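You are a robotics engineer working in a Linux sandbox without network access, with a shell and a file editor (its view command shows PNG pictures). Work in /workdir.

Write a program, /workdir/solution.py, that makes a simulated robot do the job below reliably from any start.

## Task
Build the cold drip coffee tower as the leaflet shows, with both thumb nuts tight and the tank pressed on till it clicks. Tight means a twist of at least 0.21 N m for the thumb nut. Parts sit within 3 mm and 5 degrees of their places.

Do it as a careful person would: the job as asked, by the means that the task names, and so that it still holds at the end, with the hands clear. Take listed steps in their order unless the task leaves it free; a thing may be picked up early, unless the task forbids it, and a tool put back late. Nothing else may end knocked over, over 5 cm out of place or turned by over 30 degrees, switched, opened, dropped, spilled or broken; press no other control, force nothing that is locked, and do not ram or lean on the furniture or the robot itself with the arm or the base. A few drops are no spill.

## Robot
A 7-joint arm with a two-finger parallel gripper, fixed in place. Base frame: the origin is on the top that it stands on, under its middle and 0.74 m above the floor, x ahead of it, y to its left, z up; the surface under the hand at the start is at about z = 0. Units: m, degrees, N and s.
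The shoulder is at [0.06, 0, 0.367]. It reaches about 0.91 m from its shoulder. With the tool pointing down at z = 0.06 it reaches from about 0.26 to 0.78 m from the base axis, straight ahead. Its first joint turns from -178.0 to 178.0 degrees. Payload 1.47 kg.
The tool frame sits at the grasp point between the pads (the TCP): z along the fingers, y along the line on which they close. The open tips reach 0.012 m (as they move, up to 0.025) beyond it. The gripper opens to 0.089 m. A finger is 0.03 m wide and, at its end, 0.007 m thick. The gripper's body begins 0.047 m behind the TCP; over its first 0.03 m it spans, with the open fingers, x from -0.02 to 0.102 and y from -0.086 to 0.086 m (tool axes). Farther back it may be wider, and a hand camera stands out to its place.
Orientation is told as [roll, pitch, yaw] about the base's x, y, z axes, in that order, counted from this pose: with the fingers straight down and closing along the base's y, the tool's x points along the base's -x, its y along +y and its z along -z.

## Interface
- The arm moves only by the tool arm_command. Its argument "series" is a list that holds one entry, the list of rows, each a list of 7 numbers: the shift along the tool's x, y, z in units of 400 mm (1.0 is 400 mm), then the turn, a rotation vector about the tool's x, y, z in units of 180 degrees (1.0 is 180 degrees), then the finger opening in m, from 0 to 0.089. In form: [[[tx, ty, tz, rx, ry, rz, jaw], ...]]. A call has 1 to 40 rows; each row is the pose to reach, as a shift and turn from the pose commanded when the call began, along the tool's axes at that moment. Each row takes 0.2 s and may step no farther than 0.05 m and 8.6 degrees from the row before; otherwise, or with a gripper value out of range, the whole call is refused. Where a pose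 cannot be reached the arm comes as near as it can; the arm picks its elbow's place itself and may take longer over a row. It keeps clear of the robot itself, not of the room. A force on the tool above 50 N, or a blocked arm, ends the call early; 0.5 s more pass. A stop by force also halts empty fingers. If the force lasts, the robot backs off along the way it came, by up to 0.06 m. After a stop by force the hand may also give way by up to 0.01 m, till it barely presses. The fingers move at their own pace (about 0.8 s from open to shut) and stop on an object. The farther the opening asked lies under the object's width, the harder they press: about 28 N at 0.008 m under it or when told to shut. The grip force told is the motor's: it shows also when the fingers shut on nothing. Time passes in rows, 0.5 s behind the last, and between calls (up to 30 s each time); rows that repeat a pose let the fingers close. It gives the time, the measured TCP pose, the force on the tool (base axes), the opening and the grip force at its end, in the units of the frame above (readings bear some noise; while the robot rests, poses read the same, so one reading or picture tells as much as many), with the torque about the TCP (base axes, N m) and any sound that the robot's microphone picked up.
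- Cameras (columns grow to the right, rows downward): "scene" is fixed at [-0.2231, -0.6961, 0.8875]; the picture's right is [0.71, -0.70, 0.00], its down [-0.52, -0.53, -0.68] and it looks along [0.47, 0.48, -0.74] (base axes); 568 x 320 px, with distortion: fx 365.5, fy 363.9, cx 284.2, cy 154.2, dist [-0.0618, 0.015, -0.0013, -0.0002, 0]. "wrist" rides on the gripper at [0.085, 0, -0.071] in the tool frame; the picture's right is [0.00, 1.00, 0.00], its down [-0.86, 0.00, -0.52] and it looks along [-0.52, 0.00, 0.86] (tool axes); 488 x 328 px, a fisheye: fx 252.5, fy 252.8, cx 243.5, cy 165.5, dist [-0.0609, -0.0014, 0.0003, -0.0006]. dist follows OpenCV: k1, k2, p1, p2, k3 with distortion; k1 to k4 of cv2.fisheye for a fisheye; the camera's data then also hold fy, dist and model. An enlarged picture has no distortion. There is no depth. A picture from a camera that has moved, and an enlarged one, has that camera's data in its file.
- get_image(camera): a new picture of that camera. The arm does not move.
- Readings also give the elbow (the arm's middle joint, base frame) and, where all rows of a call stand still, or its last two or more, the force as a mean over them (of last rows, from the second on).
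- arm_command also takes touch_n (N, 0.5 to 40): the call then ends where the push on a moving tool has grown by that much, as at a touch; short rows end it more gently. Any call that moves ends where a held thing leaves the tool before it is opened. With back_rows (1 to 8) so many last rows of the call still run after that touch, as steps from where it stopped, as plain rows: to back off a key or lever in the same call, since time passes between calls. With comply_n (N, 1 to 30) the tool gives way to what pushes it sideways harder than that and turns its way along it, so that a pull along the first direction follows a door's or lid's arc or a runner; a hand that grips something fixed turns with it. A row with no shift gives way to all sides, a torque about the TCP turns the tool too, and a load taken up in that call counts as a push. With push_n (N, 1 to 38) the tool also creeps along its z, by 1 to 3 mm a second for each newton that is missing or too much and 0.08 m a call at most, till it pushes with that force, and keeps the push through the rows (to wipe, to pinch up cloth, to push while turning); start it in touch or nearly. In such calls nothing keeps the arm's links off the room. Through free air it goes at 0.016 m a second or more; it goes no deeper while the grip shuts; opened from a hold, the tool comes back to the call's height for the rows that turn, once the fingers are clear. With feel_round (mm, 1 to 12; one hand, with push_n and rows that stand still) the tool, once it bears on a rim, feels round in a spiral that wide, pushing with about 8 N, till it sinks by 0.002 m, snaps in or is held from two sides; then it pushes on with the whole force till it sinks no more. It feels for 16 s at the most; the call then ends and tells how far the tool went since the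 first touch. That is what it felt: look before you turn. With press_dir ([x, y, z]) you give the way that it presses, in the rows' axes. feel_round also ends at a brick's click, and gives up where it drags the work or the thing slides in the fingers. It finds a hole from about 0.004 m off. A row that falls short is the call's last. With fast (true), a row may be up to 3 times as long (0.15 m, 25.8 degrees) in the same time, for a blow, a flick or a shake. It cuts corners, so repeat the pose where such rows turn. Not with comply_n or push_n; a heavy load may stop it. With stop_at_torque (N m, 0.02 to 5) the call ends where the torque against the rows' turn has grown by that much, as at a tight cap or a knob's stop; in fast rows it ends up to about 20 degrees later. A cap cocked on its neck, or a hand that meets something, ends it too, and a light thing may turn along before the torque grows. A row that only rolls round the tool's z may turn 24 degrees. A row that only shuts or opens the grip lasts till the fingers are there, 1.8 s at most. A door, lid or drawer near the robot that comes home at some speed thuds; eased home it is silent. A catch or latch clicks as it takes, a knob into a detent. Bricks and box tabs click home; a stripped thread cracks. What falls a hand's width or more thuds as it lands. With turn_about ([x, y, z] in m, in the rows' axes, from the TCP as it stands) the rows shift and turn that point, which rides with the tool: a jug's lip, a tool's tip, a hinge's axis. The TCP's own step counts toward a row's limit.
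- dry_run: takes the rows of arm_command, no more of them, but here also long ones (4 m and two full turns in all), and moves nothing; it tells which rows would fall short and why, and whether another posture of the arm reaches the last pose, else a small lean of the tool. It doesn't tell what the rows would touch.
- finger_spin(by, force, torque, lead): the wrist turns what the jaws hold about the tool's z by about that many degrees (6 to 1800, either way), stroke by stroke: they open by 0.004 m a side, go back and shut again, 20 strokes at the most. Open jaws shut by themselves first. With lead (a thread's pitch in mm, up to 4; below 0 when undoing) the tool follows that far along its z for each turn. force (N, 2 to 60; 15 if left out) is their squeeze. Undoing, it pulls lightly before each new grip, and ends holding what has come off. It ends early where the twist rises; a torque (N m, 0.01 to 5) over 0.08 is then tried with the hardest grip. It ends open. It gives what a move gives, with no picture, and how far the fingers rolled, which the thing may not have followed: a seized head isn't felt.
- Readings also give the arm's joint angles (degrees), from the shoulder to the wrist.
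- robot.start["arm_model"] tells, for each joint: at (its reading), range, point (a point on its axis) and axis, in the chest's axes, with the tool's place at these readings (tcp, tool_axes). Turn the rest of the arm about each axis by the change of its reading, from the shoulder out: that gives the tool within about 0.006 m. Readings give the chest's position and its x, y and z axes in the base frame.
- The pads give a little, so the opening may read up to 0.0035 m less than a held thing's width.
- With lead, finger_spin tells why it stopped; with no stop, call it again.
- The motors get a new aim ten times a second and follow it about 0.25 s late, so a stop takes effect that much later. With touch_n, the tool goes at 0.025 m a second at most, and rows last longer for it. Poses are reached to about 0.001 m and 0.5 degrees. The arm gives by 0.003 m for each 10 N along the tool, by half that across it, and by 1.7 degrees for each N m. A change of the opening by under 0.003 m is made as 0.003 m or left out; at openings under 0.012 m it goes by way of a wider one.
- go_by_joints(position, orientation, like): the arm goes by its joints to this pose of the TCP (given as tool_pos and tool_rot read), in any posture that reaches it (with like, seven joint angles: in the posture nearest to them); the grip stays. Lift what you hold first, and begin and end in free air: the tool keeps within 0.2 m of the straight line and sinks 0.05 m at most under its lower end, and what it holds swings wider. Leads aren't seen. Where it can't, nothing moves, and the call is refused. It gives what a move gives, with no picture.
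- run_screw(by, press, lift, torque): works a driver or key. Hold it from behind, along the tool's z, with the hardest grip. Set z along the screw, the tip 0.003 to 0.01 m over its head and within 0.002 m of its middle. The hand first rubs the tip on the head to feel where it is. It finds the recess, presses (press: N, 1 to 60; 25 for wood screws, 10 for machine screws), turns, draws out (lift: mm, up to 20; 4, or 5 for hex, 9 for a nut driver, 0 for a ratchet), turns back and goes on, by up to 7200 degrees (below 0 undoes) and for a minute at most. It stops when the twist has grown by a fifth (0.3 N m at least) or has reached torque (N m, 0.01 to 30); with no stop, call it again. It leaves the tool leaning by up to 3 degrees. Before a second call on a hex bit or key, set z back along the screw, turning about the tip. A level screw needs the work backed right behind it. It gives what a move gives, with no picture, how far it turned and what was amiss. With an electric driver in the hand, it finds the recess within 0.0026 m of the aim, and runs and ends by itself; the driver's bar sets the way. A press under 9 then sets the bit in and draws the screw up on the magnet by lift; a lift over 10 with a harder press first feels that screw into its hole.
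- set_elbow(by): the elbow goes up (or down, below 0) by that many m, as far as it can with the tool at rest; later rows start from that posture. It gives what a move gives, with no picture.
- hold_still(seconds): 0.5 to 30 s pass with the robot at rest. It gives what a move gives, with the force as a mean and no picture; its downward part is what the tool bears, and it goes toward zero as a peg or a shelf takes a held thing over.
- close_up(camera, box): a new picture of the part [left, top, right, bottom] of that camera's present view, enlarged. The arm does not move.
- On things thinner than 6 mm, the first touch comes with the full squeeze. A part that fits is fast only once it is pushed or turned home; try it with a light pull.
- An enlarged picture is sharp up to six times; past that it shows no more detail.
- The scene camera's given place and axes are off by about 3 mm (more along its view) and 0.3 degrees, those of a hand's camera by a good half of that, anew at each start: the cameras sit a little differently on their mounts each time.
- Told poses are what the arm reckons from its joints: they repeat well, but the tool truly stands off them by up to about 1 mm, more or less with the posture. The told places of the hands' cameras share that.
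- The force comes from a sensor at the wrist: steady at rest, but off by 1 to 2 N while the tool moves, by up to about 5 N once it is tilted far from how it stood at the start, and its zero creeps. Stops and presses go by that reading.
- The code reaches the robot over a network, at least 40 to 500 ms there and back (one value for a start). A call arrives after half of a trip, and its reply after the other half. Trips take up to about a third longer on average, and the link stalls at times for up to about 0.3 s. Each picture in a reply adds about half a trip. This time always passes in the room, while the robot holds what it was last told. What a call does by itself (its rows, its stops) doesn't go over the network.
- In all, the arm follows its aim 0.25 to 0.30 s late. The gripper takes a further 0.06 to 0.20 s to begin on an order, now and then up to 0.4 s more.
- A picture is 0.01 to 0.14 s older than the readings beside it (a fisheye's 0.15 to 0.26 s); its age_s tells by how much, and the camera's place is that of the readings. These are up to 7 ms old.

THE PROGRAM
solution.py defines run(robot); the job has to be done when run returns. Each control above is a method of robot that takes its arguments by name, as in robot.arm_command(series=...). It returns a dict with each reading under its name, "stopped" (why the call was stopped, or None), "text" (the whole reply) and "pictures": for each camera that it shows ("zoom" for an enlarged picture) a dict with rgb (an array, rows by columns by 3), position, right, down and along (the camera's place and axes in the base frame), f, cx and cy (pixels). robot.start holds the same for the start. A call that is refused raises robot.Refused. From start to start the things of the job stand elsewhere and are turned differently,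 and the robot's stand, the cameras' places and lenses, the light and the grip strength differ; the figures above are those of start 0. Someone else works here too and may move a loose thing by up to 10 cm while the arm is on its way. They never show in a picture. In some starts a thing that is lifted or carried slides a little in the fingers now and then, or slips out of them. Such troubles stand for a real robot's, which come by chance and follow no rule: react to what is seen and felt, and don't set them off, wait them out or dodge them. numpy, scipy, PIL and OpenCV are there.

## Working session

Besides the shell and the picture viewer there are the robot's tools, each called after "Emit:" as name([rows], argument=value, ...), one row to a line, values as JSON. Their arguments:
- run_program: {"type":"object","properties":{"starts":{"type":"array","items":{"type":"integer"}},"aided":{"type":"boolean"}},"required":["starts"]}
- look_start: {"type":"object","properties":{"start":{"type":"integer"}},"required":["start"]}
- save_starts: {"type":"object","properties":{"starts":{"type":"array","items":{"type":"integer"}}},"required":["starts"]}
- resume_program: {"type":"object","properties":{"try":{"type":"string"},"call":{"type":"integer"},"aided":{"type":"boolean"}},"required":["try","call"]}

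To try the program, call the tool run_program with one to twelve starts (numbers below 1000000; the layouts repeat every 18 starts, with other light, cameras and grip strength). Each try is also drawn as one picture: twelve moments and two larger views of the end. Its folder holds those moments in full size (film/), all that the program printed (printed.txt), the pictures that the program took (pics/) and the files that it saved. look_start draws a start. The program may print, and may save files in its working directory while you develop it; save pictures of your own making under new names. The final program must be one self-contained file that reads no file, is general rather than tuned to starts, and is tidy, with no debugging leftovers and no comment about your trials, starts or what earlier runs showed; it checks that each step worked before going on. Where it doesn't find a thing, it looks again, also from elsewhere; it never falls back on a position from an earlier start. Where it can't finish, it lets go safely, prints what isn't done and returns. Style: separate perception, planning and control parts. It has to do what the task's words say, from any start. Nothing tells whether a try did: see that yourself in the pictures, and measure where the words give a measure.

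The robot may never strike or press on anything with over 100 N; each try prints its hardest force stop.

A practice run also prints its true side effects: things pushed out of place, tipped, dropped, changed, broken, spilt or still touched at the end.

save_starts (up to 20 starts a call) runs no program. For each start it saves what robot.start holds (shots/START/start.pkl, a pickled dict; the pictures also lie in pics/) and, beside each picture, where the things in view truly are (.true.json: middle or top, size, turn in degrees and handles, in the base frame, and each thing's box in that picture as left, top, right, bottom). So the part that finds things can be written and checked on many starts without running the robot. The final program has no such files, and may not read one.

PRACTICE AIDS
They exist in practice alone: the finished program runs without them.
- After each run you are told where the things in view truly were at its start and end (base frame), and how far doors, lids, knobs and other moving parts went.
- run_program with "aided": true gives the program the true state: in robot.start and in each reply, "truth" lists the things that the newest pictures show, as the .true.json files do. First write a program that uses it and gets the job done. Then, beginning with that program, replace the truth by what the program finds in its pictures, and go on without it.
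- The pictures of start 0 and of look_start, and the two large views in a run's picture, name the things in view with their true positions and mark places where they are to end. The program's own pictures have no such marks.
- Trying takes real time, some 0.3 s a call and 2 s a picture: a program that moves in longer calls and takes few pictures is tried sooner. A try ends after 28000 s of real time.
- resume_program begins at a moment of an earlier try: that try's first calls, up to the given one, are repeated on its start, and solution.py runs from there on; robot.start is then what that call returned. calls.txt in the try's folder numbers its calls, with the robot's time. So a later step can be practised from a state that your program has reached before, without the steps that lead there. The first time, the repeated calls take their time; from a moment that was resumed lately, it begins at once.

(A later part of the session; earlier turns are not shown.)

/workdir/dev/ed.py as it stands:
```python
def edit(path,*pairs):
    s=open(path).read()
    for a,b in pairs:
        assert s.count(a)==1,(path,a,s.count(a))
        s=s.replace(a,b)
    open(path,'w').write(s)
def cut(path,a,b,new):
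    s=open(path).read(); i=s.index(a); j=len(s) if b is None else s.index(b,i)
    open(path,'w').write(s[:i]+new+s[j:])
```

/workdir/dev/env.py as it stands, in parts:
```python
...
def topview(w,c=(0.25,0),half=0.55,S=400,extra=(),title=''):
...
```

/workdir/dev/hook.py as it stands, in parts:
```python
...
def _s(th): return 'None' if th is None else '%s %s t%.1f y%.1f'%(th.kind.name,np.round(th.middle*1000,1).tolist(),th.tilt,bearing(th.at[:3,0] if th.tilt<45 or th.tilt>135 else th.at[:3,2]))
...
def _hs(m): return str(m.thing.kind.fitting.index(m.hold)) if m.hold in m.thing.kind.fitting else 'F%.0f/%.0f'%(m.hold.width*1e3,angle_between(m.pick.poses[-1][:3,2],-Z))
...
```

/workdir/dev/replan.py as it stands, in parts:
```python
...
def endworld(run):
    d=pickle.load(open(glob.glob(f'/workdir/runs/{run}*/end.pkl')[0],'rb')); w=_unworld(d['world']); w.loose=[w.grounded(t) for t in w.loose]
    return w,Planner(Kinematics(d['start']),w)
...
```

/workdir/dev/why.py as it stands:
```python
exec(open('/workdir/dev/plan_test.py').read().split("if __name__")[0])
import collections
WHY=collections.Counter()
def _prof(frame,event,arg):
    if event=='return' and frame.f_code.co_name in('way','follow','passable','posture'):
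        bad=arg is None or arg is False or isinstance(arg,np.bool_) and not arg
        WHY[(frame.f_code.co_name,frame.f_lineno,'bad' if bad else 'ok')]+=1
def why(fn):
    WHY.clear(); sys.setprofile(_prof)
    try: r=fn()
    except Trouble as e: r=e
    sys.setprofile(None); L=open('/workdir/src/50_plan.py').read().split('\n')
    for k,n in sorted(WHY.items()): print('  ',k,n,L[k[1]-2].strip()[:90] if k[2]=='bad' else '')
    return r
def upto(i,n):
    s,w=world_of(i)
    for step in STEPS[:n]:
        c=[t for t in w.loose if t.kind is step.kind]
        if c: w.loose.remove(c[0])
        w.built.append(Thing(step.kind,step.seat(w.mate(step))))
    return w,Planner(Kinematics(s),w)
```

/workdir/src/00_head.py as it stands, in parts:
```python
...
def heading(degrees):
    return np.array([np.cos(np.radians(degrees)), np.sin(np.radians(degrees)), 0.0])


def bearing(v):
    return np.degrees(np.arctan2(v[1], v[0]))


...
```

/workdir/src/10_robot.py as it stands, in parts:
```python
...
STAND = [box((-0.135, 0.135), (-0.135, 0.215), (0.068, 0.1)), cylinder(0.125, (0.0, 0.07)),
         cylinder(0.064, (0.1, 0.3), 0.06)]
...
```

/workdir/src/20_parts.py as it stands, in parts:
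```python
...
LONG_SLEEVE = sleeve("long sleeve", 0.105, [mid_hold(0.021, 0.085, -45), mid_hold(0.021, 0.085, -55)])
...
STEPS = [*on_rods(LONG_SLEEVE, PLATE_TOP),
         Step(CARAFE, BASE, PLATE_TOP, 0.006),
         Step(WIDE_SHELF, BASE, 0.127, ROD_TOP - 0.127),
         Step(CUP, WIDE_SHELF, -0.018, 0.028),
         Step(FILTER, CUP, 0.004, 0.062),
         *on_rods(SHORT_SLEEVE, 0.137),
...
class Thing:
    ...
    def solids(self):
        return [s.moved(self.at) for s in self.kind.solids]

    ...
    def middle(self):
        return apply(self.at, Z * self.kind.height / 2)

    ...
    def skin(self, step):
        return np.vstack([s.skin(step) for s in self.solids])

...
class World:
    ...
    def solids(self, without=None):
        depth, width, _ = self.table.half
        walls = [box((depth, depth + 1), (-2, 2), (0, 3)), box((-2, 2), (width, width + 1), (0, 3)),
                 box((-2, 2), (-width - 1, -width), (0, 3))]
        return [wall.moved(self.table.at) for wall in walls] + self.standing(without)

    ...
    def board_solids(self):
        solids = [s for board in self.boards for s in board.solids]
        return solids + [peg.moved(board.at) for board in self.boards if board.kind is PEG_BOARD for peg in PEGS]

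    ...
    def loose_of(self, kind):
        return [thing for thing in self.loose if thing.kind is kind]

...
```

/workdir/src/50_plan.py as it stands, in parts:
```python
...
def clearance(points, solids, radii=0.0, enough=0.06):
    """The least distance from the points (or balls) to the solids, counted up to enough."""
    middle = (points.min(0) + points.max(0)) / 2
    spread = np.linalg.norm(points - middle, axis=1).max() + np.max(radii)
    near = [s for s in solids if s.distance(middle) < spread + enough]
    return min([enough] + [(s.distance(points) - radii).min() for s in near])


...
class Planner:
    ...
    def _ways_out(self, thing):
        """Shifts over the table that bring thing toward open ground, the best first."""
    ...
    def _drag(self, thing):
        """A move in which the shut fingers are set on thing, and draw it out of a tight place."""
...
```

```bash
cd /workdir; cat src/50_plan.py
```

```text
# ======================================================================================
# Planning: postures, ways and grasps
# ======================================================================================

TOWER_TOP, SPOT_TOP = ROD_TOP + 0.03, 0.12


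def clearance(points, solids, radii=0.0, enough=0.06):
    """The least distance from the points (or balls) to the solids, counted up to enough."""
    middle = (points.min(0) + points.max(0)) / 2
    spread = np.linalg.norm(points - middle, axis=1).max() + np.max(radii)
    near = [s for s in solids if s.distance(middle) < spread + enough]
    return min([enough] + [(s.distance(points) - radii).min() for s in near])


def along(poses, step):
    """Poses at most step apart on the straight legs between the given ones."""
    yield poses[0]
    for A, B in zip(poses, poses[1:]):
        count = max(1, int(np.ceil(gap(A, B)[0] / step)))
        for k in range(count):
            yield between(A, B, (k + 1) / count)


def load_points(kind, hold):
    """Points on the hand and on the part that it holds, in the tool's frame."""
    return np.vstack([hand_points(hold.width)[::3], Thing(kind, inverse(hold.tool)).skin(0.008)])


@dataclass
class Way:
    """Straight legs from a pose in free air, reached with joints, down to where the hand has a part at pose at."""
    joints: np.ndarray
    poses: list
    at: np.ndarray
    jaw: float
    room: float


@dataclass
class Move:
    """How thing is taken. If it cannot go straight to its seat, it is set down on a spot, or only drawn along by drag."""
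    thing: Thing
    hold: Hold
    pick: Way
    spot: np.ndarray = None
    drag: np.ndarray = None


class Planner:
    ARM_ROOM, TRAVEL_ROOM, HAND_ROOM, AMPLE_ROOM, OWN_ROOM = 0.022, 0.028, 0.0025, 0.008, 0.009

    def __init__(self, kinematics, world):
        self.kinematics, self.world, self.chance = kinematics, world, np.random.default_rng(0)
        self.failed_grasps = []

    def arm_margin(self, joints, solids, own_room=ARM_ROOM):
        """How much more room the arm's links have than they need."""
        if not self.kinematics.allows(joints):
            return -1.0
        centres, radii = self.kinematics.balls(joints)
        folded = np.linalg.norm(centres[:2, None] - centres[10:], axis=2) - radii[:2, None] - radii[10:] + 0.018
        own = min(clearance(centres, POLE, radii), clearance(centres[10:], STAND, radii[10:]), folded.min())
        return min(clearance(centres, solids + [self.world.table], radii) - self.ARM_ROOM, own - own_room)

    def hand_margin(self, tool, points, solids):
        return clearance(apply(tool, points), solids + STAND + POLE + [self.world.table]) - self.TRAVEL_ROOM

    def posture(self, target, points):
        """Joint angles that put the tool at target in free air, or None."""
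        solids = self.world.shunned()
        if self.hand_margin(target, points, solids) < 0:
            return None
        return next((q for q in self.kinematics.postures(target) if self.arm_margin(q, solids) > 0.003), None)

    def vantage(self, point, level, spin=0, screens=()):
        """Joint angles at which the camera, level high, looks at point past the screens; None if there are none.

        The hand's turn is near spin, counted from the camera standing outward."""
        pitches = (15, 0, 30, -12, 42)
        turns = sorted(range(-135, 136, 45), key=lambda other: abs(other - spin))
        for spin, pitch in sorted(itertools.product(turns, pitches),
                                  key=lambda pair: turns.index(pair[0]) + 1.5 * pitches.index(pair[1])):
            axes = tool_axes(bearing(point - SHOULDER) + 180 + spin, pitch)
            sight = axes @ CAMERA[:3, 2]
            eye = point + sight * (level - point[2]) / sight[2]
            if not hidden(point, eye, screens):
                joints = self.posture(pose(eye - axes @ CAMERA[:3, 3], axes), hand_points(OPEN)[::3])
                if joints is not None and -42 < joints[1] and abs(joints[2]) < 50:
                    return joints
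        return None

    def can_shift(self, joints, target, points):
        """Whether the tool can go a short way straight to target."""
        joints, solids = self.kinematics.solve(target, joints), self.world.solids()
        return self.arm_margin(joints, solids, 0.012) > 0 and self.hand_margin(target, points, solids) > -0.018

    def follow(self, poses, solids):
        """Joint angles at the first pose from which the arm can follow the straight legs, or None."""
        for start in self.kinematics.postures(poses[0]):
            joints = start
            for k, stop in enumerate(along(poses, 0.05)):
                before, joints = joints, self.kinematics.solve(stop, joints)
                if self.arm_margin(joints, solids, 0.012 if k else 0.025) < 0 or np.abs(joints - before).max() > 90:
                    break
            else:
                return start
        return None

    def _rises(self, joints):
        """The same posture, and postures higher up and nearer to the middle of the reach."""
        yield joints
        tool = self.kinematics.forward(joints)
        outward = (tool[:3, 3] - SHOULDER) * (1, 1, 0)
        inward = unit(outward) * np.clip(np.linalg.norm(outward), 0.33, 0.55) - outward
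        for level, share in ((0.22, 0), (0.32, 0), (0.42, 0), (0.42, 1), (0.52, 1)):
            if level > tool[2, 3] + 0.03:
                raised = self.kinematics.solve(shifted(tool, Z * (level - tool[2, 3]) + share * inward), joints)
                if raised is not None:
                    yield raised
        if abs(joints[2]) > 20:
            yield np.array([joints[0], 0, joints[2], 102, 0, 78, joints[6]])
        for spread in (0, -25, 25):
            yield np.array([joints[0] + joints[2] + spread, 0, 0, 102, 0, 78, joints[6]])

    def _chain(self, stops, points, leeway):
        """The shortest chain of stops from the first to the last that leaves enough room; None if there is none."""
        solids, last = self.world.shunned(), len(stops) - 1

        def margins(joints):
            return leeway + np.array([self.arm_margin(joints, solids),
                                      self.hand_margin(self.kinematics.forward(joints), points, solids)])

        first_lack, last_lack = (np.maximum(0.002 - margins(end), 0) for end in (stops[0], stops[last]))
        free = {k for k in range(1, last) if margins(stops[k]).min() > 0} | {last}

        def passable(a, b):
            count = int(np.ceil(np.abs((stops[b] - stops[a]) * (1, 1, 1, 1, 0.5, 0.5, 0.3)).max() / 2.5)) + 1
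            for share in sorted(np.linspace(0, 1, count + 1)[1:], key=lambda s: abs(s - 0.5)):
                excused = np.maximum(first_lack * (a == 0) * (1 - share ** 2),
                                     last_lack * (b == last) * (1 - (1 - share) ** 2))
                if (margins(stops[a] + share * (stops[b] - stops[a])) + excused).min() < 0:
                    return False
            return True

        queue, reached = [(0.0, [0])], set()
        while queue:
            cost, path = heapq.heappop(queue)
            if path[-1] in reached or len(path) > 1 and not passable(*path[-2:]):
                continue
            if path[-1] == last:
                return [stops[k] for k in path[1:]]
            reached.add(path[-1])
            for k in free - reached:
                heapq.heappush(queue, (cost + 40 + np.abs(stops[k] - stops[path[-1]])[:6].max(), path + [k]))
        return None

    def route(self, start, goal, points, trail=()):
        """Postures to pass on the way from start to goal; the joints move evenly from each to the next.

        The trail holds postures that the arm has come through."""
        stops = [*self._rises(start), *trail, *list(self._rises(goal))[::-1]]
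        for leeway, count in (((0, 0), 0), ((0.005, 0.012), 0), ((0.005, 0.012), 100), ((0.008, 0.012), 250)):
            detours = [stops[k] + self.chance.normal(size=7) * self.chance.uniform(4, 20)
                       for k in self.chance.integers(len(stops), size=count)]
            chain = self._chain(stops[:1] + detours + stops[1:], points, np.array(leeway))
            if chain:
                return chain
        raise Trouble("there is no free way for the arm")

    def way(self, thing, at, hold, rises):
        """The way down to a hand that takes or leaves thing at the pose at; None if it is barred.

        Rises are the way's corners as seen from its end."""
        tool, part = at @ hold.tool, Thing(thing.kind, at)
        poses = [shifted(tool, rise) for rise in rises[::-1]] + [tool]
        lowest = apply(tool, hand_points(hold.width))[:, 2].min()
        others = [s for s in self.world.solids(without=thing) + self.world.board_solids() if s.top > lowest - 0.0003]
        if lowest < 0.0005 or any(np.all(np.less(gap(tool, failed), (0.008, 35))) for failed in self.failed_grasps):
            return None
        for spare in (0.018, 0.012, 0.007):
            jaw = round(min(OPEN, hold.width + spare), 3)
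            points = np.vstack([hand_points(jaw), finger_points(hold.width)])
            if clearance(apply(tool, points), STAND + POLE) < self.OWN_ROOM:
                continue
            room = min(clearance(apply(T, points), others) for T in along([shifted(tool, rises[0]), tool], 0.03))
            if room > self.AMPLE_ROOM or room > self.HAND_ROOM and spare < 0.01:
                break
        else:
            return None
        if clearance(apply(tool, palm_points()), part.solids) < 0.004:
            return None
        load = part.skin(0.006)
        for T in along(poses, 0.03):
            hand = apply(T, hand_points(jaw))
            if (clearance(hand, others) < self.HAND_ROOM or clearance(hand, STAND + POLE) < self.OWN_ROOM
                    or clearance(load + T[:3, 3] - tool[:3, 3], STAND) < 0.003):
                return None
        joints = self.follow(poses, others)
        return None if joints is None else Way(joints, poses, at, jaw, room)

    def _best(self, ways, enough=4):
        """The roomiest of the first few ways that are not barred."""
        found = []
        for way in ways:
            if way is not None:
                found.append(way)
                if way.room > 2 * self.AMPLE_ROOM or len(found) == enough:
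                    break
        return max(found, key=lambda way: way.room, default=None)

    def _turns(self, thing, hold):
        """The poses of the part that look alike; those come first that put the hand's camera outward."""
        step = 15 if thing.kind.round else 180
        alike = [thing.at]
        if thing.kind.reversible:
            alike.append(thing.at @ pose(Z * thing.kind.height, turn(X, 180)))
        options = []
        for at in alike:
            at = Thing(thing.kind, at).levelled().at
            options += [at @ pose(axes=turn(Z, spin)) for spin in range(0, 360, step)]
        outward = unit((thing.middle - SHOULDER) * (1, 1, 0))
        tools = [(at, at @ hold.tool) for at in options]
        tools = [(at, tool) for at, tool in tools if tool[2, 2] < -0.15 and abs(tool[2, 1]) < 0.55]
        return [at for at, tool in sorted(tools, key=lambda pair: -pair[1][:3, 0] @ outward)]

    def pick(self, thing, hold):
        outward = unit((thing.middle - SHOULDER) * (1, 1, 0))
        rolled = 0.05 < abs(hold.tool[2, 1]) < 0.9
        outs = (0.03, 0.08) if rolled or STAND[0].distance(thing.middle) < 0.16 else (0,)
        ends = [[Z * 0.04 + 0.03 * outward * rolled, Z * 0.12 + out * outward] for out in outs]
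        if self.world.in_tower(thing):
            ends = [[Z * 0.04, Z * max(0.07, TOWER_TOP - thing.skin(0.02)[:, 2].min())]]
        return self._best(self.way(thing, at, hold, [Z * 0.018, *end]) for at in self._turns(thing, hold) for end in ends)

    def place(self, thing, goal, hold, top):
        """The way down to goal; at its start the part's foot hangs at the level top at least."""
        rise = max(0.05, top - goal[2, 3])
        return self._best(self.way(thing, at, hold, [Z * rise]) for at in self._turns(Thing(thing.kind, goal), hold))

    def free_spots(self, thing, tilt):
        """Poses at that tilt on the table, with room round them and in easy reach; roomy ones near thing come first."""
        world = self.world
        spots = ground_grid((-0.6, -0.7), (0.7, 0.7), 0.04).reshape(-1, 3).astype(float)
        others = world.solids(without=thing) + world.board_solids() + STAND
        room = np.min([s.distance(spots + Z * s.at[2, 3].clip(0, 0.08)) - 0.03 * (s.top > 0.15) for s in others], axis=0)
        room -= max(thing.kind.radius, thing.kind.height / 2 * bool(tilt))
        inside = (np.abs(apply(inverse(world.table.at), spots)[:, :2]) < np.array(world.table.half[:2]) - 0.08).all(1)
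        reach = np.linalg.norm((spots - SHOULDER)[:, :2], axis=1)
        cost = np.linalg.norm(spots - thing.middle, axis=1) * 0.05 - np.minimum(room, 0.09)
        good = inside & (reach > 0.3) & (reach < 0.6) & (room > 0.025)
        return [pose(spot, turn(Z, bearing(spot - SHOULDER) + spin)) @ thing.kind.resting(tilt)
                for spot in spots[good][np.argsort(cost[good])][:10] for spin in ((0, 180, 90, -90) if tilt else (90,))]

    def _drop(self, kind, hold, tilt):
        """How far over the table a part has to be let go at that tilt, for the hand to stay clear of the table."""
        poses = self._turns(Thing(kind, kind.resting(tilt)), hold)[:None if tilt else 1]
        return max(0.0, 0.001 - max((apply(at @ hold.tool, hand_points(hold.width))[:, 2].min() for at in poses), default=-1))

    def spot_for(self, thing, hold, later=(), tilt=0):
        """A free spot where thing can be let go with hold, and be taken again with one of the later holds."""
        drop = self._drop(thing.kind, hold, tilt)
        for spot in self.free_spots(thing, tilt):
            if self.place(thing, shifted(spot, Z * drop), hold, SPOT_TOP):
                at, thing.at = thing.at, spot
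                good = not later or any(self.pick(thing, other) for other in later)
                thing.at = at
                if good:
                    return shifted(spot, Z * drop)
        return None

    def _turning_holds(self, thing, tilt):
        """The holds with which thing could be let go at that tilt without falling far, the best first."""
        kind, half_turn = thing.kind, min(45, abs(min(thing.tilt, 110) - tilt) / 2)
        leans = sorted((0, 15, -15, 30, -30, 45, -45, 58, -58), key=lambda lean: abs(abs(lean) - half_turn))
        drops = {hold: self._drop(kind, hold.shut, tilt) for hold in (*kind.fitting, *thing.fetching_holds(leans))}
        most = 0.025 if tilt or kind.height < 2.3 * kind.radius else 0.004
        return sorted((hold for hold in drops if drops[hold] < most), key=lambda hold: drops[hold] // 0.004)

    def _aside(self, thing, later=()):
        """A move that stands thing up on a free spot, or failing that, leaves it where that is easier."""
        kind, stages = thing.kind, thing.kind.stages(thing.tilt)
        for count, tilt in enumerate(stages):
            if tilt:
                lying = Thing(kind, kind.resting(tilt))
                later = [hold for better in stages[:count] if tilt in kind.stances for hold in self._turning_holds(lying, better)]
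            for hold in self._turning_holds(thing, tilt):
                pick = self.pick(thing, hold)
                spot = pick and self.spot_for(thing, hold.shut, later, tilt)
                if spot is not None:
                    return Move(thing, hold, pick, spot)
        return None

    def _ways_out(self, thing):
        """Shifts over the table that bring thing toward open ground, the best first."""
        points = thing.skin(0.005)
        others = [s for s in self.world.solids(without=thing) + self.world.board_solids() + STAND
                  if s.top > points[:, 2].min() + 0.003]
        now, gains = clearance(points, others), {}
        for yaw in bearing(thing.at[:3, 2]) + np.arange(0, 360, 15):
            rooms = (clearance(points + heading(yaw) * 0.02 * k, others) for k in range(1, 11))
            rooms = list(itertools.takewhile(lambda room: room > min(now, 0) - 0.004, rooms))
            gains[yaw] = max((room - now - 0.002 * k for k, room in enumerate(rooms)), default=0)
        return [heading(yaw) * length for yaw in sorted(gains, key=gains.get, reverse=True)[:4] if gains[yaw] > 0
                for length in (0.07, 0.035)]

    def _drag(self, thing):
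        """A move in which the shut fingers are set on thing, and draw it out of a tight place."""
        points = thing.skin(0.004)
        ridge = points[points[:, 2] > points[:, 2].max() - 0.0005]
        lengthwise = ridge @ thing.at[:3, 2 if thing.kind.round else 0]
        peaks = [ridge.mean(0)] + [0.15 * ridge.mean(0) + 0.85 * ridge[end] for end in (lengthwise.argmin(), lengthwise.argmax())]
        for drag, lean, peak, spin in itertools.product(self._ways_out(thing), (0, -20, 20, -40, 40), peaks, (0, 180, 90, -90)):
            axes = tool_axes(bearing(drag) + spin, lean)
            ahead = axes.T @ unit(drag)
            tip = (-0.0155 * np.sign(lean) if lean else 0.01 * ahead[0], 0.004 * ahead[1], finger_reach(0.0))
            hold = Hold(0.0, inverse(thing.at) @ pose(peak + Z * 0.001 - axes @ tip, axes))
            away = -axes[:, 2]
            pick = self.way(thing, thing.at, hold, [away * 0.018, away * 0.04, away * 0.04 + Z * 0.08])
            if pick and self.way(thing, shifted(thing.at, drag), hold, [Z * 0.12]):
                return Move(thing, hold, pick, drag=drag)
        return None

    def move(self, things, seat):
        """The next move that brings one of the things to seat: straight, by way of a free spot, or by clearing the way."""
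        kind = things[0].kind
        holds = []
        for hold in kind.fitting:
            if self.place(things[0], seat, hold.shut, TOWER_TOP):
                holds.append(hold)
                for thing in things:
                    pick = self.pick(thing, hold)
                    if pick:
                        return Move(thing, hold, pick)
        if not holds:
            raise Trouble(f"the hand cannot bring the {kind.name} to its place")
        neighbours = sorted(set(self.world.loose) - set(things), key=lambda t: np.linalg.norm(t.middle - things[0].middle))
        moves = itertools.chain((self._aside(thing, holds) for thing in things),
                                (self._aside(t) for t in neighbours if np.linalg.norm(t.middle - things[0].middle) < 0.13),
                                map(self._drag, things))
        move = next(filter(None, moves), None)
        if move is None:
            self.failed_grasps.clear()
            raise Trouble(f"the hand cannot get at the {kind.name}")
        return move
```

```bash
cd /workdir; cat /tmp/t9.py; cat dev/replan.py; cat dev/env.py
```

```text
exec(open('/workdir/dev/replan.py').read().split("if __name__=='__main__':\n  for run")[0])
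import time
for r in ('023_start115','025_start115','023_start111'):
    w,p=endworld(r); step=STEPS[len(w.built)]; t=w.loose_of(LONG_SLEEVE)[0]; t1=time.time(); d=p._drag(t)
    print(r,'drag',d and (d.drag,_hs(d)),'%.0fs'%(time.time()-t1),np.round(p._ways_out(t)[::2],3).tolist())
w,p=upto(11,2); t=w.loose_of(CARAFE)[0]
w2=_unworld(pickle.load(open('runs/023_start119/state02.pkl','rb'))['world'])
cv2.imwrite('dev/v.png',np.hstack([topview(x,c=(0.2,-0.4),half=0.4,S=400) for x in (w,w2)]))
for x in (w,w2): print(x.table.at[:2,3],bearing(x.table.at[:3,0]),[(np.round(s.at[:3,3],3).tolist(),np.round(s.half,3).tolist()) for s in x.fixtures[:1]],len(x.fixtures),clearance(t.skin(0.01),x.solids(without=x.loose_of(CARAFE)[0]),enough=0.2))
# replan.py RUN : plan the next move from end.pkl
exec(open('/workdir/dev/why.py').read())
def endworld(run):
    d=pickle.load(open(glob.glob(f'/workdir/runs/{run}*/end.pkl')[0],'rb')); w=_unworld(d['world']); w.loose=[w.grounded(t) for t in w.loose]
    return w,Planner(Kinematics(d['start']),w)
if __name__=='__main__':
  for run in sys.argv[1:]:
    w,p=endworld(run); step=STEPS[len(w.built)]
    print(run,[_s(t) for t in w.loose_of(step.kind)])
    m=why(lambda:p.move(w.loose_of(step.kind),step.seat(w.mate(step))))
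    print(m if isinstance(m,Exception) else (_s(m.thing),_hs(m),m.pick.room,m.spot if m.spot is None else _s(Thing(m.thing.kind,m.spot))))
import sys,glob,pickle,os; sys.path.insert(0,'/workdir/dev')
from mont import mont
from cam0 import start,loadpic
for _f in sorted(glob.glob('/workdir/src/*.py')): exec(compile(open(_f).read(),_f,'exec'))
np.set_printoptions(precision=4,suppress=True,linewidth=170)
def plane(v,o,eu,ev,ur,vr,S,grid=None,lab=2):
    U,V=np.meshgrid(np.arange(ur[0],ur[1],1/S),np.arange(vr[0],vr[1],1/S))
    im=v.sample(v.rgb[...,::-1].copy(),v.project(np.array(o)+U[...,None]*np.array(eu)+V[...,None]*np.array(ev)))
    im=(255*(im/255.)**0.75).astype('u1')
    if grid:
        for t in np.arange(np.ceil(ur[0]/grid)*grid,ur[1]-1/S,grid):
            x=int(round((t-ur[0])*S)); im[::5,x]=(0,0,255) if abs(t)>1e-6 else (0,255,0)
            if round(t/grid)%lab==0: cv2.putText(im,'%d'%round(t*1000),(x-8,im.shape[0]-4),0,0.35,(0,255,255),1)
        for t in np.arange(np.ceil(vr[0]/grid)*grid,vr[1]-1/S,grid):
            y=int(round((t-vr[0])*S)); im[y,::5]=(0,0,255) if abs(t)>1e-6 else (0,255,0)
            if round(t/grid)%lab==0: cv2.putText(im,'%d'%round(-t*1000),(0,y+3),0,0.35,(0,255,255),1)
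    return im
exec(open('/workdir/dev/truthworld.py').read())
def overlay(v,things,scale=1,screens=()):
    im=(255*(v.rgb[...,::-1]/255.)**0.65).astype('u1').copy()
    if scale!=1: im=cv2.resize(im,None,fx=scale,fy=scale,interpolation=cv2.INTER_CUBIC)
    for th,col in things:
        e=visible_edges(th,v,screens)
        for u in (v.project(e.points)+0.5)*scale-0.5: cv2.circle(im,tuple(np.int32(np.round(u*16))),12,col,-1,cv2.LINE_AA,4)
    return im
KINDS={k.name:k for k in NAMES.values()}
exec(open('/workdir/dev/hook.py').read().split('def _wrap')[0]); exec('def _hs'+open('/workdir/dev/hook.py').read().split('def _hs')[1].split('\n')[0])
def unview(d):
    v=View.__new__(View); v.free=None; v.__dict__.update(d); v.rgb=cv2.imdecode(d['jpg'],1); v.load=[Solid(*s) for s in d['load']]; return v
def TH(t): return Thing(_KINDS[t[0]],t[1])
def dump(run,tag): return pickle.load(open(glob.glob(f'/workdir/runs/{run}*/{tag}*.pkl')[0],'rb'))
def topview(w,c=(0.25,0),half=0.55,S=400,extra=(),title=''):
    im=np.full((S,S,3),255,'u1'); k=S/2/half
    px=lambda p:np.int32(np.c_[S/2-(p[:,1]-c[1])*k,S/2-(p[:,0]-c[0])*k])
    for ss,col in [([w.table],(250,225,200)),(STAND[:1]+STAND[2:]+POLE[:1],(90,90,90)),(w.fixtures,(200,200,200)),(w.board_solids(),(130,190,230)),(w.base.solids[:1],(60,90,140)),(w.base.solids[1:],(0,0,0))]+[(t.solids,(0,160,0) if t.kind.clear else (0,0,200)) for t in w.loose]:
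        for s in ss: cv2.fillConvexPoly(im,cv2.convexHull(px(s.skin(0.01 if max(s.half)<0.1 else 0.1))),col)
    for t in w.loose: cv2.putText(im,t.kind.name.split()[-1][:3] if 'sleeve' not in t.kind.name else t.kind.name[:2],tuple(px(t.middle[None])[0]+(4,-4)),0,0.35,(0,0,0),1)
    for P,col in extra:
        for u in px(P): cv2.circle(im,tuple(u),0,col,-1)
    cv2.putText(im,title,(3,14),0,0.5,(0,0,255),1); return im
```

```bash
cd /workdir; export OMP_NUM_THREADS=1 OPENBLAS_NUM_THREADS=1; cat > /tmp/t10.py <<'E'
exec(open('/workdir/dev/replan.py').read().split("if __name__=='__main__':\n  for run")[0])
ims=[]
for r in ('023_start115','025_start115'):
    w,p=endworld(r); t=w.loose_of(LONG_SLEEVE)[0]
    points=t.skin(0.005)
    others=[s for s in w.solids(without=t)+w.board_solids()+STAND if s.top>points[:,2].min()+0.003]
    print(r,_s(t),'now',clearance(points,others))
    for yaw in bearing(t.at[:3,2])+np.arange(0,360,30):
        print(int(yaw),[int(1000*clearance(points+heading(yaw)*0.02*k,others)) for k in range(1,11)])
    ims.append(topview(w,c=tuple(t.middle[:2]),half=0.25,S=400))
cv2.imwrite('dev/v.png',np.hstack(ims))
E
python3 /tmp/t10.py
```

```text
023_start115 long sleeve [554.4, -112.6, 10.4] t90.0 y49.2 now 0.0010453086529123787
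49 [1, 0, -1, -2, -4, -4, -4, -4, -4, -4]
79 [-6, -4, -4, -4, -4, -4, -4, -4, -4, -4]
109 [-7, -8, -8, -8, -8, -7, -7, 5, 22, 40]
139 [-7, -8, -8, -8, -8, -8, -8, 4, 22, 27]
169 [-7, -8, -8, -8, -8, -8, -8, -8, -8, -8]
199 [-7, -7, -7, -7, -8, -8, -8, -8, -8, -8]
229 [0, 0, 0, 0, 0, 0, -1, -3, -4, -4]
259 [-3, -4, -4, -14, -19, -20, -21, -21, -21, -21]
289 [-4, -7, -18, -20, -20, -20, -20, -20, -20, -21]
319 [-4, -10, -20, -20, -20, -20, -20, -20, -20, -17]
349 [-4, -4, -17, -20, -20, -20, -20, -20, -20, -20]
379 [-1, -4, -4, -6, -14, -18, -7, -4, 1, 11]
025_start115 long sleeve [616.5, -55.7, 10.4] t90.0 y42.0 now 0.0005812354557721403
42 [0, 0, 9, 10, 11, 12, 13, 14, 15, 16]
72 [0, -4, -4, -4, -4, -4, -4, -4, -4, -4]
102 [-4, -4, -4, -4, -4, -4, -4, -4, 9, 23]
132 [-4, -4, -4, -4, -4, -4, 0, 17, 37, 41]
162 [-4, -4, -4, -4, -8, -8, -8, 0, 12, 26]
192 [0, -4, -4, -8, -8, -8, -8, -8, -8, -8]
222 [0, 0, 0, -3, -3, -3, -3, -3, 0, 5]
252 [-2, -4, -4, -10, -16, -20, -20, -20, -20, -20]
282 [-4, -6, -18, -20, -20, -20, -20, -20, -20, -20]
312 [-4, -10, -20, -20, -20, -20, -20, -20, -20, -14]
342 [-4, -6, -18, -12, -3, 5, 14, 23, 32, 28]
372 [-2, -4, 2, 18, 35, 52, 60, 50, 37, 29]
```

View /workdir/dev/v.png

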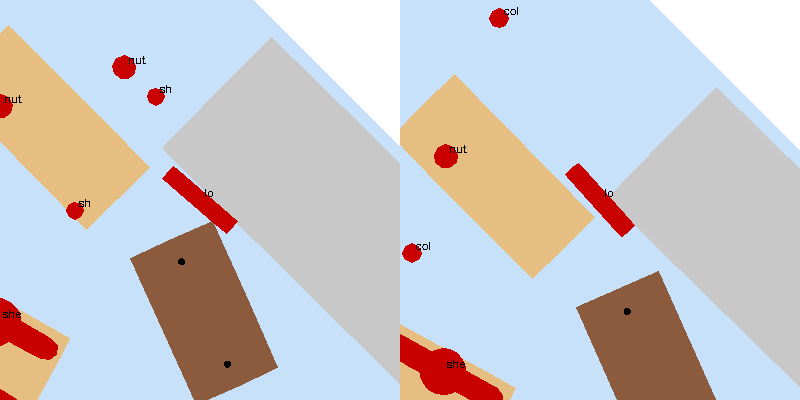

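```bash
cd /workdir; export OMP_NUM_THREADS=1 OPENBLAS_NUM_THREADS=1; python3 - <<'E'
import sys; sys.path.insert(0,'dev')
from ed import edit
edit('src/50_plan.py',("np.arange(0, 360, 15):\n            rooms","np.arange(0, 360, 7.5):\n            rooms"),("reverse=True)[:4] if","reverse=True)[:5] if"))
E
cat > /tmp/t9.py <<'E'
exec(open('/workdir/dev/replan.py').read().split("if __name__=='__main__':\n  for run")[0])
import time
for r in ('023_start115','025_start115','023_start111'):
    w,p=endworld(r); step=STEPS[len(w.built)]; t=w.loose_of(LONG_SLEEVE)[0]; t1=time.time(); d=p._drag(t)
    print(r,'drag',d and (d.drag,_hs(d)),'%.0fs'%(time.time()-t1),np.round(p._ways_out(t)[::2],3).tolist())
E
timeout 500 python3 /tmp/t9.py
```

```text
023_start115 drag None 0s []
025_start115 drag (array([0.0624, 0.0318, 0.    ]), 'F0/0') 0s [[0.062, 0.032, 0.0], [0.058, 0.04, 0.0], [0.052, 0.047, 0.0], [0.038, 0.059, 0.0], [-0.062, -0.032, 0.0]]
023_start111 drag (array([-0.0618, -0.0328,  0.    ]), 'F0/0') 0s [[-0.062, -0.033, 0.0], [-0.057, -0.041, 0.0], [-0.066, -0.024, 0.0], [-0.068, -0.016, 0.0], [-0.051, -0.048, 0.0]]
```

```bash
cd /workdir; cat src/80_hand.py src/85_fitter.py src/90_build.py
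```

```text
# ======================================================================================
# Control: taking parts and setting them down
# ======================================================================================

class Astray(Trouble):
    """A part is not where it was; it should be somewhere round a point."""

    def __init__(self, message, around):
        super().__init__(message)
        self.around = around


class TowerShifted(Trouble):
    """The base is not where it was."""


class Hand:
    """Takes a part, keeps track of how it sits between the fingers, and lets go of it."""

    def __init__(self, arm, camera, planner):
        self.arm, self.camera, self.planner, self.world = arm, camera, planner, planner.world
        self.kind = self.hold = self.first_hold = self.seeming = self.origin = None
        self.way_out, self.free_level, self.in_sight = [], 0.0, True

    @property
    def part(self):
        return Thing(self.kind, self.arm.at @ inverse(self.hold.tool))

    @property
    def points(self):
        return load_points(self.kind, self.hold)

    def look(self, thing):
        return self.camera.zoom(thing.skin(0.01), 0.012)

    def _sight(self, move, views):
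        """Adds a look at the part to the views, and gives the way's poses for where the part shows in them."""
        thing, way = move.thing, move.pick
        view = self.look(thing)
        if view is not None:
            slack, screens = PROPPED if thing.propped else SHIFTED, self.world.standing(thing)
            views.append(view)
            seen, _ = local_fit(Thing(thing.kind, way.at), views, slack, screens)
            if len(views) > 1 and (seen is None or not borne_out(seen, [view], screens)):
                seen, _ = local_fit(Thing(thing.kind, way.at), [view], slack, screens)
            if seen is None:
                raise Astray(f"the {thing.kind.name} is not where it was", thing.middle)
            thing.at = self.world.grounded(seen).at
        poses = [(thing.at if views else way.at) @ inverse(way.at) @ T for T in way.poses]
        if gap(poses[-1], way.poses[-1])[0] > np.clip(way.room - 0.001, 0.002, 0.008):
            raise Trouble(f"the {thing.kind.name} stands aside from where it was expected")
        return poses

    def _feel_to(self, target, thing, step):
        if self.arm.line(target, step, touch_n=5) and gap(self.arm.at, target)[0] > 0.003:
            raise Astray(f"the hand met something on its way to the {thing.kind.name}", thing.middle)

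    def _approach(self, move):
        """Goes by sight down the way to the part, all but its last leg, and gives the pose where that ends."""
        views = []
        self.arm.set_jaw(move.pick.jaw)
        self.arm.travel(move.pick.joints, hand_points(move.pick.jaw)[::3])
        poses = self._sight(move, views)
        self.way_out = poses[-2::-1]
        for target in poses[1:-1]:
            self._feel_to(target, move.thing, 0.04)
        poses = self._sight(move, views)
        if gap(self.arm.aim, poses[-2])[0] > 0.0015:
            self.arm.go(poses[-2])
        self.way_out = poses[-2::-1]
        return poses[-1]

    def _gripped(self, thing, hold, view):
        """Where the part is once the pads have shut on it: midway between them, and on the ground as before."""
        across, planned = self.arm.at[:3, 1] * (1, 1, 0), thing.at @ hold.tool
        centred = shifted(planned, across * (across @ (self.arm.at - planned)[:3, 3])) @ inverse(hold.shut.tool)
        part = self.world.grounded(Thing(thing.kind, centred))
        from_above = view is not None and angle_between(part.middle - view.eye, -Z) < 55
        return from_above and local_fit(part, [view], GRIPPED, self.world.standing())[0] or part

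    def take(self, move):
        """Takes the part and lifts it clear."""
        thing, width = move.thing, move.hold.width
        grasp = self._approach(move)
        self.planner.failed_grasps.append(grasp)
        self._feel_to(grasp, thing, 0.003)
        self.arm.set_jaw(width - 0.012)
        self.arm.rest()
        if not -0.006 < self.arm.opening - width < 0.005:
            self.arm.set_jaw(move.pick.jaw)
            raise Astray(f"the fingers did not close on the {thing.kind.name}", thing.middle)
        self.planner.failed_grasps.clear()
        self.world.loose.remove(thing)
        view = self.look(thing)
        part = self._gripped(thing, move.hold, view)
        self.hold = self.first_hold = Hold(width, inverse(part.at) @ self.arm.at)
        self.seeming = inverse(self.arm.at) @ (self._fit_slid(part, view)[0] or part).at
        self.kind, self.origin = thing.kind, move.pick
        self.withdraw()
        self.check()

    def drag(self, move):
        """Draws the part along under the tips of the shut fingers."""
        touching = self._approach(move)
        self.arm.set_jaw(0.0)
        if not self.arm.line(touching, 0.0015, touch_n=3):
            self.lower(touching[2, 3] - 0.007, slowly=0.007, touch=3)
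        self.way_out, self.free_level = [], move.pick.poses[0][2, 3]
        self.arm.line(shifted(self.arm.aim, -Z * 0.002))
        self.arm.line(shifted(self.arm.aim, move.drag), 0.004, touch_n=15)
        self.planner.failed_grasps.clear()
        self.withdraw()

    def withdraw(self):
        """Goes back up into free air, the way it came."""
        for target in self.way_out:
            if target[2, 3] > self.arm.at[2, 3] + 0.002:
                self.arm.go(target)
        self.arm.rise(self.free_level)
        self.way_out, self.free_level = [], 0.0

    def holds(self):
        return self.hold is not None and self.arm.opening > self.hold.width - 0.007

    def _fit_held(self, part, view):
        if not part.kind.round:
            return local_fit(part, [view], TURNED)
        return local_fit(part, [view], HELD, frame=pose(part.middle, turn_between(Z, part.middle - view.eye)))

    def _fit_slid(self, part, view):
        return local_fit(part, [view], SLID, frame=self.arm.at) if part.kind.round else local_fit(part, [view], TIPPED)

    def _fit_tipped(self, part, view):
        """The part fitted with all freedoms. A shelf is also tried tipped far about the place where it is pinched."""
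        pinch = self.arm.at @ pose(Z * apply(inverse(self.arm.at), part.middle)[2])
        tips = [] if part.kind.round else [turn(axis, angle) for axis in (X, Y, Z) for angle in (-22, -11, 11, 22)]
        seeds = [part] + [Thing(part.kind, pinch @ pose(axes=tip) @ inverse(pinch) @ part.at) for tip in tips]
        return max((local_fit(seed, [view], TIPPED) for seed in seeds), key=lambda found: found[1])

    def check(self):
        """Looks how the part sits in the fingers by now.

        Depth is hard to tell. So the part counts as slid only where that fits the picture clearly better than
        both the place where it was gripped and the place where it seemed to be then."""
        view, part = self.look(self.part), self.part
        if not self.holds():
            raise Trouble(f"the {self.kind.name} slipped out of the fingers")
        if view is None:
            return
        (held, firm), (slid, loose) = self._fit_held(part, view), self._fit_slid(part, view)
        firm = max(firm, self._fit_held(Thing(self.kind, self.arm.at @ self.seeming), view)[1])
        seen = (slid if loose > firm + 0.11 else held) or slid or self._fit_tipped(part, view)[0]
        self.in_sight = seen is not None
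        if self.in_sight and np.any(np.greater(gap(seen.at, part.at), (0.0005, 0.3))):
            self.hold = Hold(self.hold.width, inverse(seen.at) @ self.arm.at)

    def sits_badly(self):
        shift, angle = gap(self.hold.tool, self.first_hold.tool)
        return shift > 0.006 or angle > 7 or not (self.in_sight or self.kind.round)

    def lower(self, level, slowly, touch=4):
        """Lowers the tool to level, the last stretch slowly, and tells whether it touched something before."""
        for aim, step in ((level + slowly, 0.04), (level, 0.0015)):
            drop = self.arm.aim[2, 3] - aim
            if drop > 0.002 and self.arm.line(shifted(self.arm.aim, -Z * drop), step, touch_n=touch):
                return True
        return False

    def let_go(self, jaw):
        """Opens the fingers and gives the part as it was left. From then on, withdrawing takes the fingers well over it."""
        part = self.part
        self.arm.set_jaw(jaw)
        self.kind = self.hold = None
        lowest = apply(self.arm.at, finger_points(0.0))[:, 2].min()
        self.free_level = self.arm.at[2, 3] + max(s.top for s in part.solids) + 0.025 - lowest
        return part

    def way_to(self, goal, top):
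        """The way that brings the part to goal, or to just over it where the fingers reach lower than the part."""
        for over in (0, 0.0015, 0.003):
            way = self.planner.place(self.part, shifted(goal, Z * over), self.hold, top)
            if way is not None:
                return way
        raise Trouble(f"the {self.kind.name} is not held so that it can be put in its place")

    def set_down(self, spot):
        """Stands the part on the table at spot."""
        way = self.way_to(spot, SPOT_TOP)
        self.arm.travel(way.joints, self.points)
        self.check()
        tool = way.at @ self.hold.tool
        self.arm.go(shifted(tool, Z * (way.poses[0][2, 3] - tool[2, 3])))
        self.way_out = [self.arm.aim]
        self.lower(tool[2, 3] - 0.012, slowly=0.024)
        self.world.admit([Thing(self.let_go(way.jaw).kind, way.at)])
        self.withdraw()

    def put_back(self):
        """Leaves the part where it was taken."""
        way = self.origin
        self.arm.travel(way.joints, self.points)
        self.way_out = way.poses[-2::-1]
        for target in way.poses[1:]:
            if self.arm.line(target, 0.005, touch_n=4):
                break
        self.world.loose.append(Thing(self.let_go(way.jaw).kind, way.at))
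        self.withdraw()

    def empty(self):
        """Sets down what it holds, and rises into free air."""
        self.withdraw()
        if self.holds():
            spot = self.planner.spot_for(self.part, self.hold)
            self.put_back() if spot is None else self.set_down(spot)


# ======================================================================================
# Control: building parts in
# ======================================================================================

# Small steps aside, along the tool's x and y, at which a part that meets a rim is tried.
PROBES = sorted((0.0012 * (a * X + b * heading(60)) for a in range(-2, 3) for b in range(-2, 3) if abs(a + b) < 3),
                key=lambda aside: np.linalg.norm(aside * (1, 1.25, 0) + 0.0001 * X))


class Fitter:
    """Brings the part in the hand onto its seat, fastens it, and looks whether it sits right."""
    TIGHT, PITCH, STROKE = 0.3, 1.25, 140

    def __init__(self, hand):
        self.hand, self.arm, self.camera, self.planner, self.world = hand, hand.arm, hand.camera, hand.planner, hand.world

    def _side_looks(self, spots):
        """Enlarged pictures of the spots (a point and a margin each) from both sides of the present pose."""
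        hover, views = self.arm.aim, []
        aside = unit(hover[:3, 1] * (1, 1, 0)) * 0.04
        for look in [T for T in (shifted(hover, aside), shifted(hover, -aside))
                     if self.planner.can_shift(self.arm.joints, T, self.hand.points)] or [hover]:
            self.arm.go(look)
            views += [self.camera.zoom(point, margin, self.hand.part.solids) for point, margin in spots]
        return views

    def _sight_seat(self, step):
        """The step's seat, as the camera shows it from here. The tower is moved as far as it is seen to have moved."""
        base, mate = self.world.base, self.world.mate(step)
        mouth = apply(step.seat(mate), Z * step.depth)
        if mate is base:
            tips = [(apply(base.at, (x, 0, ROD_TOP - 0.008)), 0.024) for x in (-ROD_X, ROD_X)]
            views = self._side_looks([(base.solids[0].skin(0.05), 0.015)] + tips)
            plate, _ = local_fit(base, views[::3], SHIFTED, self.world.standing(base))
            self.world.move_tower((plate or base).at)
            del views[::3]
            model, floor, slack = Thing(RODS, base.at), 0.172, OFFSET if plate else SHIFTED
        else:
            views = self._side_looks([(mouth, 0.04)])
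            model, floor, slack = mate, mouth[2] - 0.03, SHIFTED
        screens = [box((-2, 2), (-2, 2), (-1, floor))] + [s for t in self.world.built if t is not mate for s in t.solids]
        seen, _ = local_fit(model, views, slack, screens)
        if seen is None:
            raise TowerShifted(f"the {mate.kind.name} is not where it was")
        self.world.move_tower(seen.at @ inverse(model.at) @ base.at)
        seat = step.seat(Thing(mate.kind, seen.at))
        if step.x:
            rod = Thing(ROD, seen.at @ pose(X * step.x))
            seat = shifted(seat, (local_fit(rod, views, SEATED, screens)[0] or rod).middle - rod.middle)
        return seat

    def _thread(self, mouth, force, moment):
        """Lowers a shelf bit by bit over the rods' tips, and tells whether both went through its holes.

        Force and moment are those of the free hand. An end that bears on a tip would tip the shelf till it is wedged."""
        for level in mouth - np.array([0.006, 0.009, 0.012, 0.015]):
            self.hand.lower(level, slowly=0.005, touch=6)
            if (self.arm.force - force)[2] > 1.4 and abs((self.arm.moment - moment) @ self.hand.part.at[:3, 1]) > 0.09:
                return False
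        return True

    def _insert(self, step, tool):
        """Lowers the part till it rests on its seat, where the tool is at the pose tool, and tells whether it got there."""
        rest, mouth, rim = tool[2, 3] + step.proud, tool[2, 3] + step.depth, -np.inf
        deep = mouth > rest + 0.012
        probed = mouth - 0.006 if deep else rest - 0.004
        free = self.arm.force, self.arm.moment

        def entered():
            level = self.arm.at[2, 3]
            return level < (mouth - 0.004 if deep else rest + 0.0022) or level < rim - 0.0038 or not self.hand.holds()

        for count, aside in enumerate(PROBES):
            if count:
                rim = max(rim, self.arm.at[2, 3])
                self.arm.rise(max(rim + 0.003, mouth + 0.003))
                self.arm.go(shifted(tool, turn(Z, bearing(tool[:3, 1]) - 90) @ aside + Z * (self.arm.aim - tool)[2, 3]))
            for touch in (4, 8):
                if not entered():
                    self.hand.lower(probed, slowly=mouth + 0.006 - probed, touch=touch)
            if entered():
                break
        else:
            return False
        if not step.kind.round and not self._thread(mouth, *free):
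            return False
        for touch in (6, 10) if deep else ():
            if self.arm.at[2, 3] > rest + 0.0015 and self.hand.holds():
                self.hand.lower(rest - 0.005, slowly=0.013, touch=touch)
        return not deep or self.arm.at[2, 3] < rest + 0.005

    def _press(self, clicks):
        """Presses the tank on, ever harder, till more than that many clicks have been heard; tells whether they have."""
        for force in (12, 24, 32, 38, 38):
            if self.arm.clicks == clicks and self.hand.holds():
                self.arm.push_down(force)
        return self.arm.clicks > clicks

    def build_in(self, step):
        """Brings the part in the hand to its seat, and lets go of it there."""
        seat = step.seat(self.world.mate(step))
        way = self.hand.way_to(seat, TOWER_TOP)
        clicks = self.arm.clicks
        for _ in range(2):
            self.arm.travel(way.joints, self.hand.points)
            sighted = self._sight_seat(step)
            self.hand.check()
            if self.hand.sits_badly():
                raise Trouble(f"the {step.kind.name} has slid in the fingers")
            tool = sighted @ inverse(seat) @ way.at @ self.hand.hold.tool
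            self.arm.go(shifted(tool, Z * (way.poses[0] - way.poses[-1])[2, 3]))
            self.hand.free_level = self.arm.aim[2, 3]
            if self._insert(step, tool) and (step.kind is not TANK or self._press(clicks)):
                break
            self.hand.withdraw()
        else:
            raise Trouble(f"the {step.kind.name} does not go onto its seat")
        hover = self.hand.free_level
        self.hand.let_go(way.jaw)
        self.hand.free_level = max(hover, self.hand.free_level)
        return sighted

    def _nut_grip(self, nut, rise=0.0):
        """The tool's pose at the start of a stroke."""
        axes = tool_axes(bearing(nut.middle - SHOULDER) + 180 + self.STROKE / 2)
        return pose(nut.at[:3, 3] + Z * (NUT.fitting[0].tool[2, 3] + rise), axes)

    def reach_nut(self, nut):
        """Brings the open fingers from elsewhere round a nut that sits on its rod."""
        jaw = NUT.fitting[0].width + 0.018
        joints = self.planner.posture(self._nut_grip(nut, 0.08), hand_points(jaw)[::3])
        if joints is None:
            raise Trouble("the hand cannot get at the thumb nut")
        self.arm.set_jaw(jaw)
        self.arm.travel(joints, hand_points(jaw)[::3])
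        self.hand.free_level = self.arm.aim[2, 3]
        self.hand.lower(self._nut_grip(nut)[2, 3], slowly=0.02)

    def tighten(self, seat, level):
        """Turns the nut that sits level over seat till it is tight. Each stroke is set on it by sight."""
        nut = Thing(NUT, shifted(seat, Z * level))
        for _ in range(30):
            views = [self.hand.look(nut)]
            self.arm.go(self._nut_grip(nut))
            views.append(self.hand.look(nut))
            seen, _ = local_fit(nut, views, SEATED)
            seen = seen or local_fit(nut, views, LOOSENED)[0]
            if seen is None:
                raise Astray("the thumb nut is not on its rod", nut.middle)
            if gap(self._nut_grip(seen), self.arm.aim)[0] > 0.0006:
                self.arm.go(self._nut_grip(seen))
            if self.arm.spin(self.STROKE, self.TIGHT, self.PITCH) and seen.at[2, 3] < seat[2, 3] + 0.0025:
                return shifted(seat, (seen.at - seat)[:3, 3] * (1, 1, 0))
            nut = Thing(NUT, shifted(seen.at, -Z * 0.001 * self.PITCH * self.STROKE / 360))
        raise Trouble("the thumb nut does not get tight")

    def sits_right(self, step, seat, views):
        """Whether the views show the part on its seat; if so it is entered as built."""
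        part = Thing(step.kind, seat)
        may_tip = step.kind.round and not step.x
        seen, worth = local_fit(part, views, LEANING if may_tip else SEATED, self.world.standing())
        tipped, gain = local_fit(part, views, TIPPED, self.world.standing()) if may_tip else (None, 0.0)
        seen = tipped if gain > worth + 0.08 else seen
        if seen is None:
            return False
        off = seen.middle - part.middle
        if np.hypot(*off[:2]) > (0.0045 if step.x else 0.003) or abs(off[2]) > 0.0025 or seen.tilt > 3.5:
            return False
        self.world.built.append(Thing(step.kind, shifted(seat, off * (1, 1, 0))))
        return True

    def leave(self, step, seat):
        """Takes the open hand up and away, and tells whether the part is seen on its seat on the way."""
        part = Thing(step.kind, seat)
        self.arm.rise(self.arm.aim[2, 3] + 0.02)
        views = [self.hand.look(part)]
        self.hand.withdraw()
        return self.sits_right(step, seat, views + [self.hand.look(part)])


# ======================================================================================
# Control: the job
# ======================================================================================

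class Builder:
    """Carries out the leaflet's steps, and gets over what goes wrong in them."""

    def __init__(self, robot):
        pictures = robot.start["pictures"]
        self.world = World(find_table([View(pictures["scene"]), View(pictures["wrist"], robot.start["opening"])]))
        self.planner = Planner(Kinematics(robot.start), self.world)
        self.arm = Arm(robot, self.planner)
        self.camera = Camera(robot, self.arm)
        self.scout = Scout(self.arm, self.camera, self.planner)
        self.hand = Hand(self.arm, self.camera, self.planner)
        self.fitter = Fitter(self.hand)

    def _finish(self, step, seat, level):
        """Fastens a part that the open fingers stand round, level over its seat, and leaves it."""
        if step.kind is NUT:
            seat = self.fitter.tighten(seat, level)
        if not self.fitter.leave(step, seat):
            raise Astray(f"the {step.kind.name} is not on its seat", seat[:3, 3])

    def _attempt(self, step):
        """Makes the next move toward the step's end."""
        if not self.world.loose_of(step.kind):
            self.scout.search(step.kind, self.world.base.middle)
        if not self.world.loose_of(step.kind):
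            raise Trouble(f"the {step.kind.name} is not to be found")
        parts = self.world.loose_of(step.kind)
        try:
            move = self.planner.move(parts, step.seat(self.world.mate(step)))
        except Trouble as trouble:
            raise Astray(trouble, parts[0].middle) from None
        if move.drag is not None:
            self.hand.drag(move)
            return self.scout.search(move.thing.kind, move.thing.middle + move.drag)
        self.hand.take(move)
        if move.spot is not None:
            self.hand.set_down(move.spot)
            if move.spot[2, 3] > 0.001:
                self.scout.search(move.thing.kind, move.spot[:3, 3])
        elif self.hand.sits_badly():
            raise Trouble(f"the {step.kind.name} has slid in the fingers")
        else:
            self._finish(step, self.fitter.build_in(step), step.proud)

    def _look_at_seat(self, step):
        """Looks from two sides for a part that was lost over its seat, and tells whether it is there.

        One that sits right is entered as built; a nut on its rod is tightened; one that sits badly is entered as loose."""
        seat = step.seat(self.world.mate(step))
        part = Thing(step.kind, shifted(seat, Z * step.proud / 2))
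        views = self.scout.views_round(part)
        if step.kind not in (NUT, TANK) and self.fitter.sits_right(step, seat, views):
            return True
        seen, _ = local_fit(part, views, LOOSENED if step.x else TIPPED, self.world.standing())
        if seen is not None and step.kind is NUT:
            self.fitter.reach_nut(seen)
            self._finish(step, seat, (seen.at - seat)[2, 3])
        elif seen is not None:
            self.world.loose.append(seen)
        return seen is not None

    def _recover(self, step, trouble):
        """Gets the hand free and the world right again."""
        around = getattr(trouble, "around", None)
        self.arm.rest()
        if self.hand.hold is not None and not self.hand.holds():
            around = self.hand.let_go(self.hand.hold.width + 0.01).middle
        self.hand.empty()
        seat = step.seat(self.world.mate(step))
        over_seat = around is not None and np.linalg.norm((around - seat[:3, 3])[:2]) < 0.05
        if isinstance(trouble, TowerShifted) or over_seat:
            self.scout.find_tower()
        if around is not None and not (over_seat and self._look_at_seat(step)):
            self.scout.search(step.kind, around)

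    def do(self, step):
        done, troubles = len(self.world.built) + 1, []
        for _ in range(24):
            try:
                if troubles:
                    self._recover(step, troubles.pop())
                if len(self.world.built) < done:
                    self._attempt(step)
            except Trouble as trouble:
                print(f"Trying again: {trouble}.")
                troubles.append(trouble)
            if len(self.world.built) == done:
                return
        raise Trouble(f"the {step.kind.name} could not be built in")


def run(robot):
    builder = None
    try:
        builder = Builder(robot)
        builder.scout.explore()
        for step in STEPS:
            builder.do(step)
        print("The tower is built.")
    except (Trouble, robot.Refused) as trouble:
        left = STEPS[len(builder.world.built) if builder else 0:]
        print(f"Stopped: {trouble}. Not built in: {', '.join(step.kind.name for step in left)}.")
    if builder:
        with suppress(Trouble, robot.Refused):
            builder.hand.empty()
```

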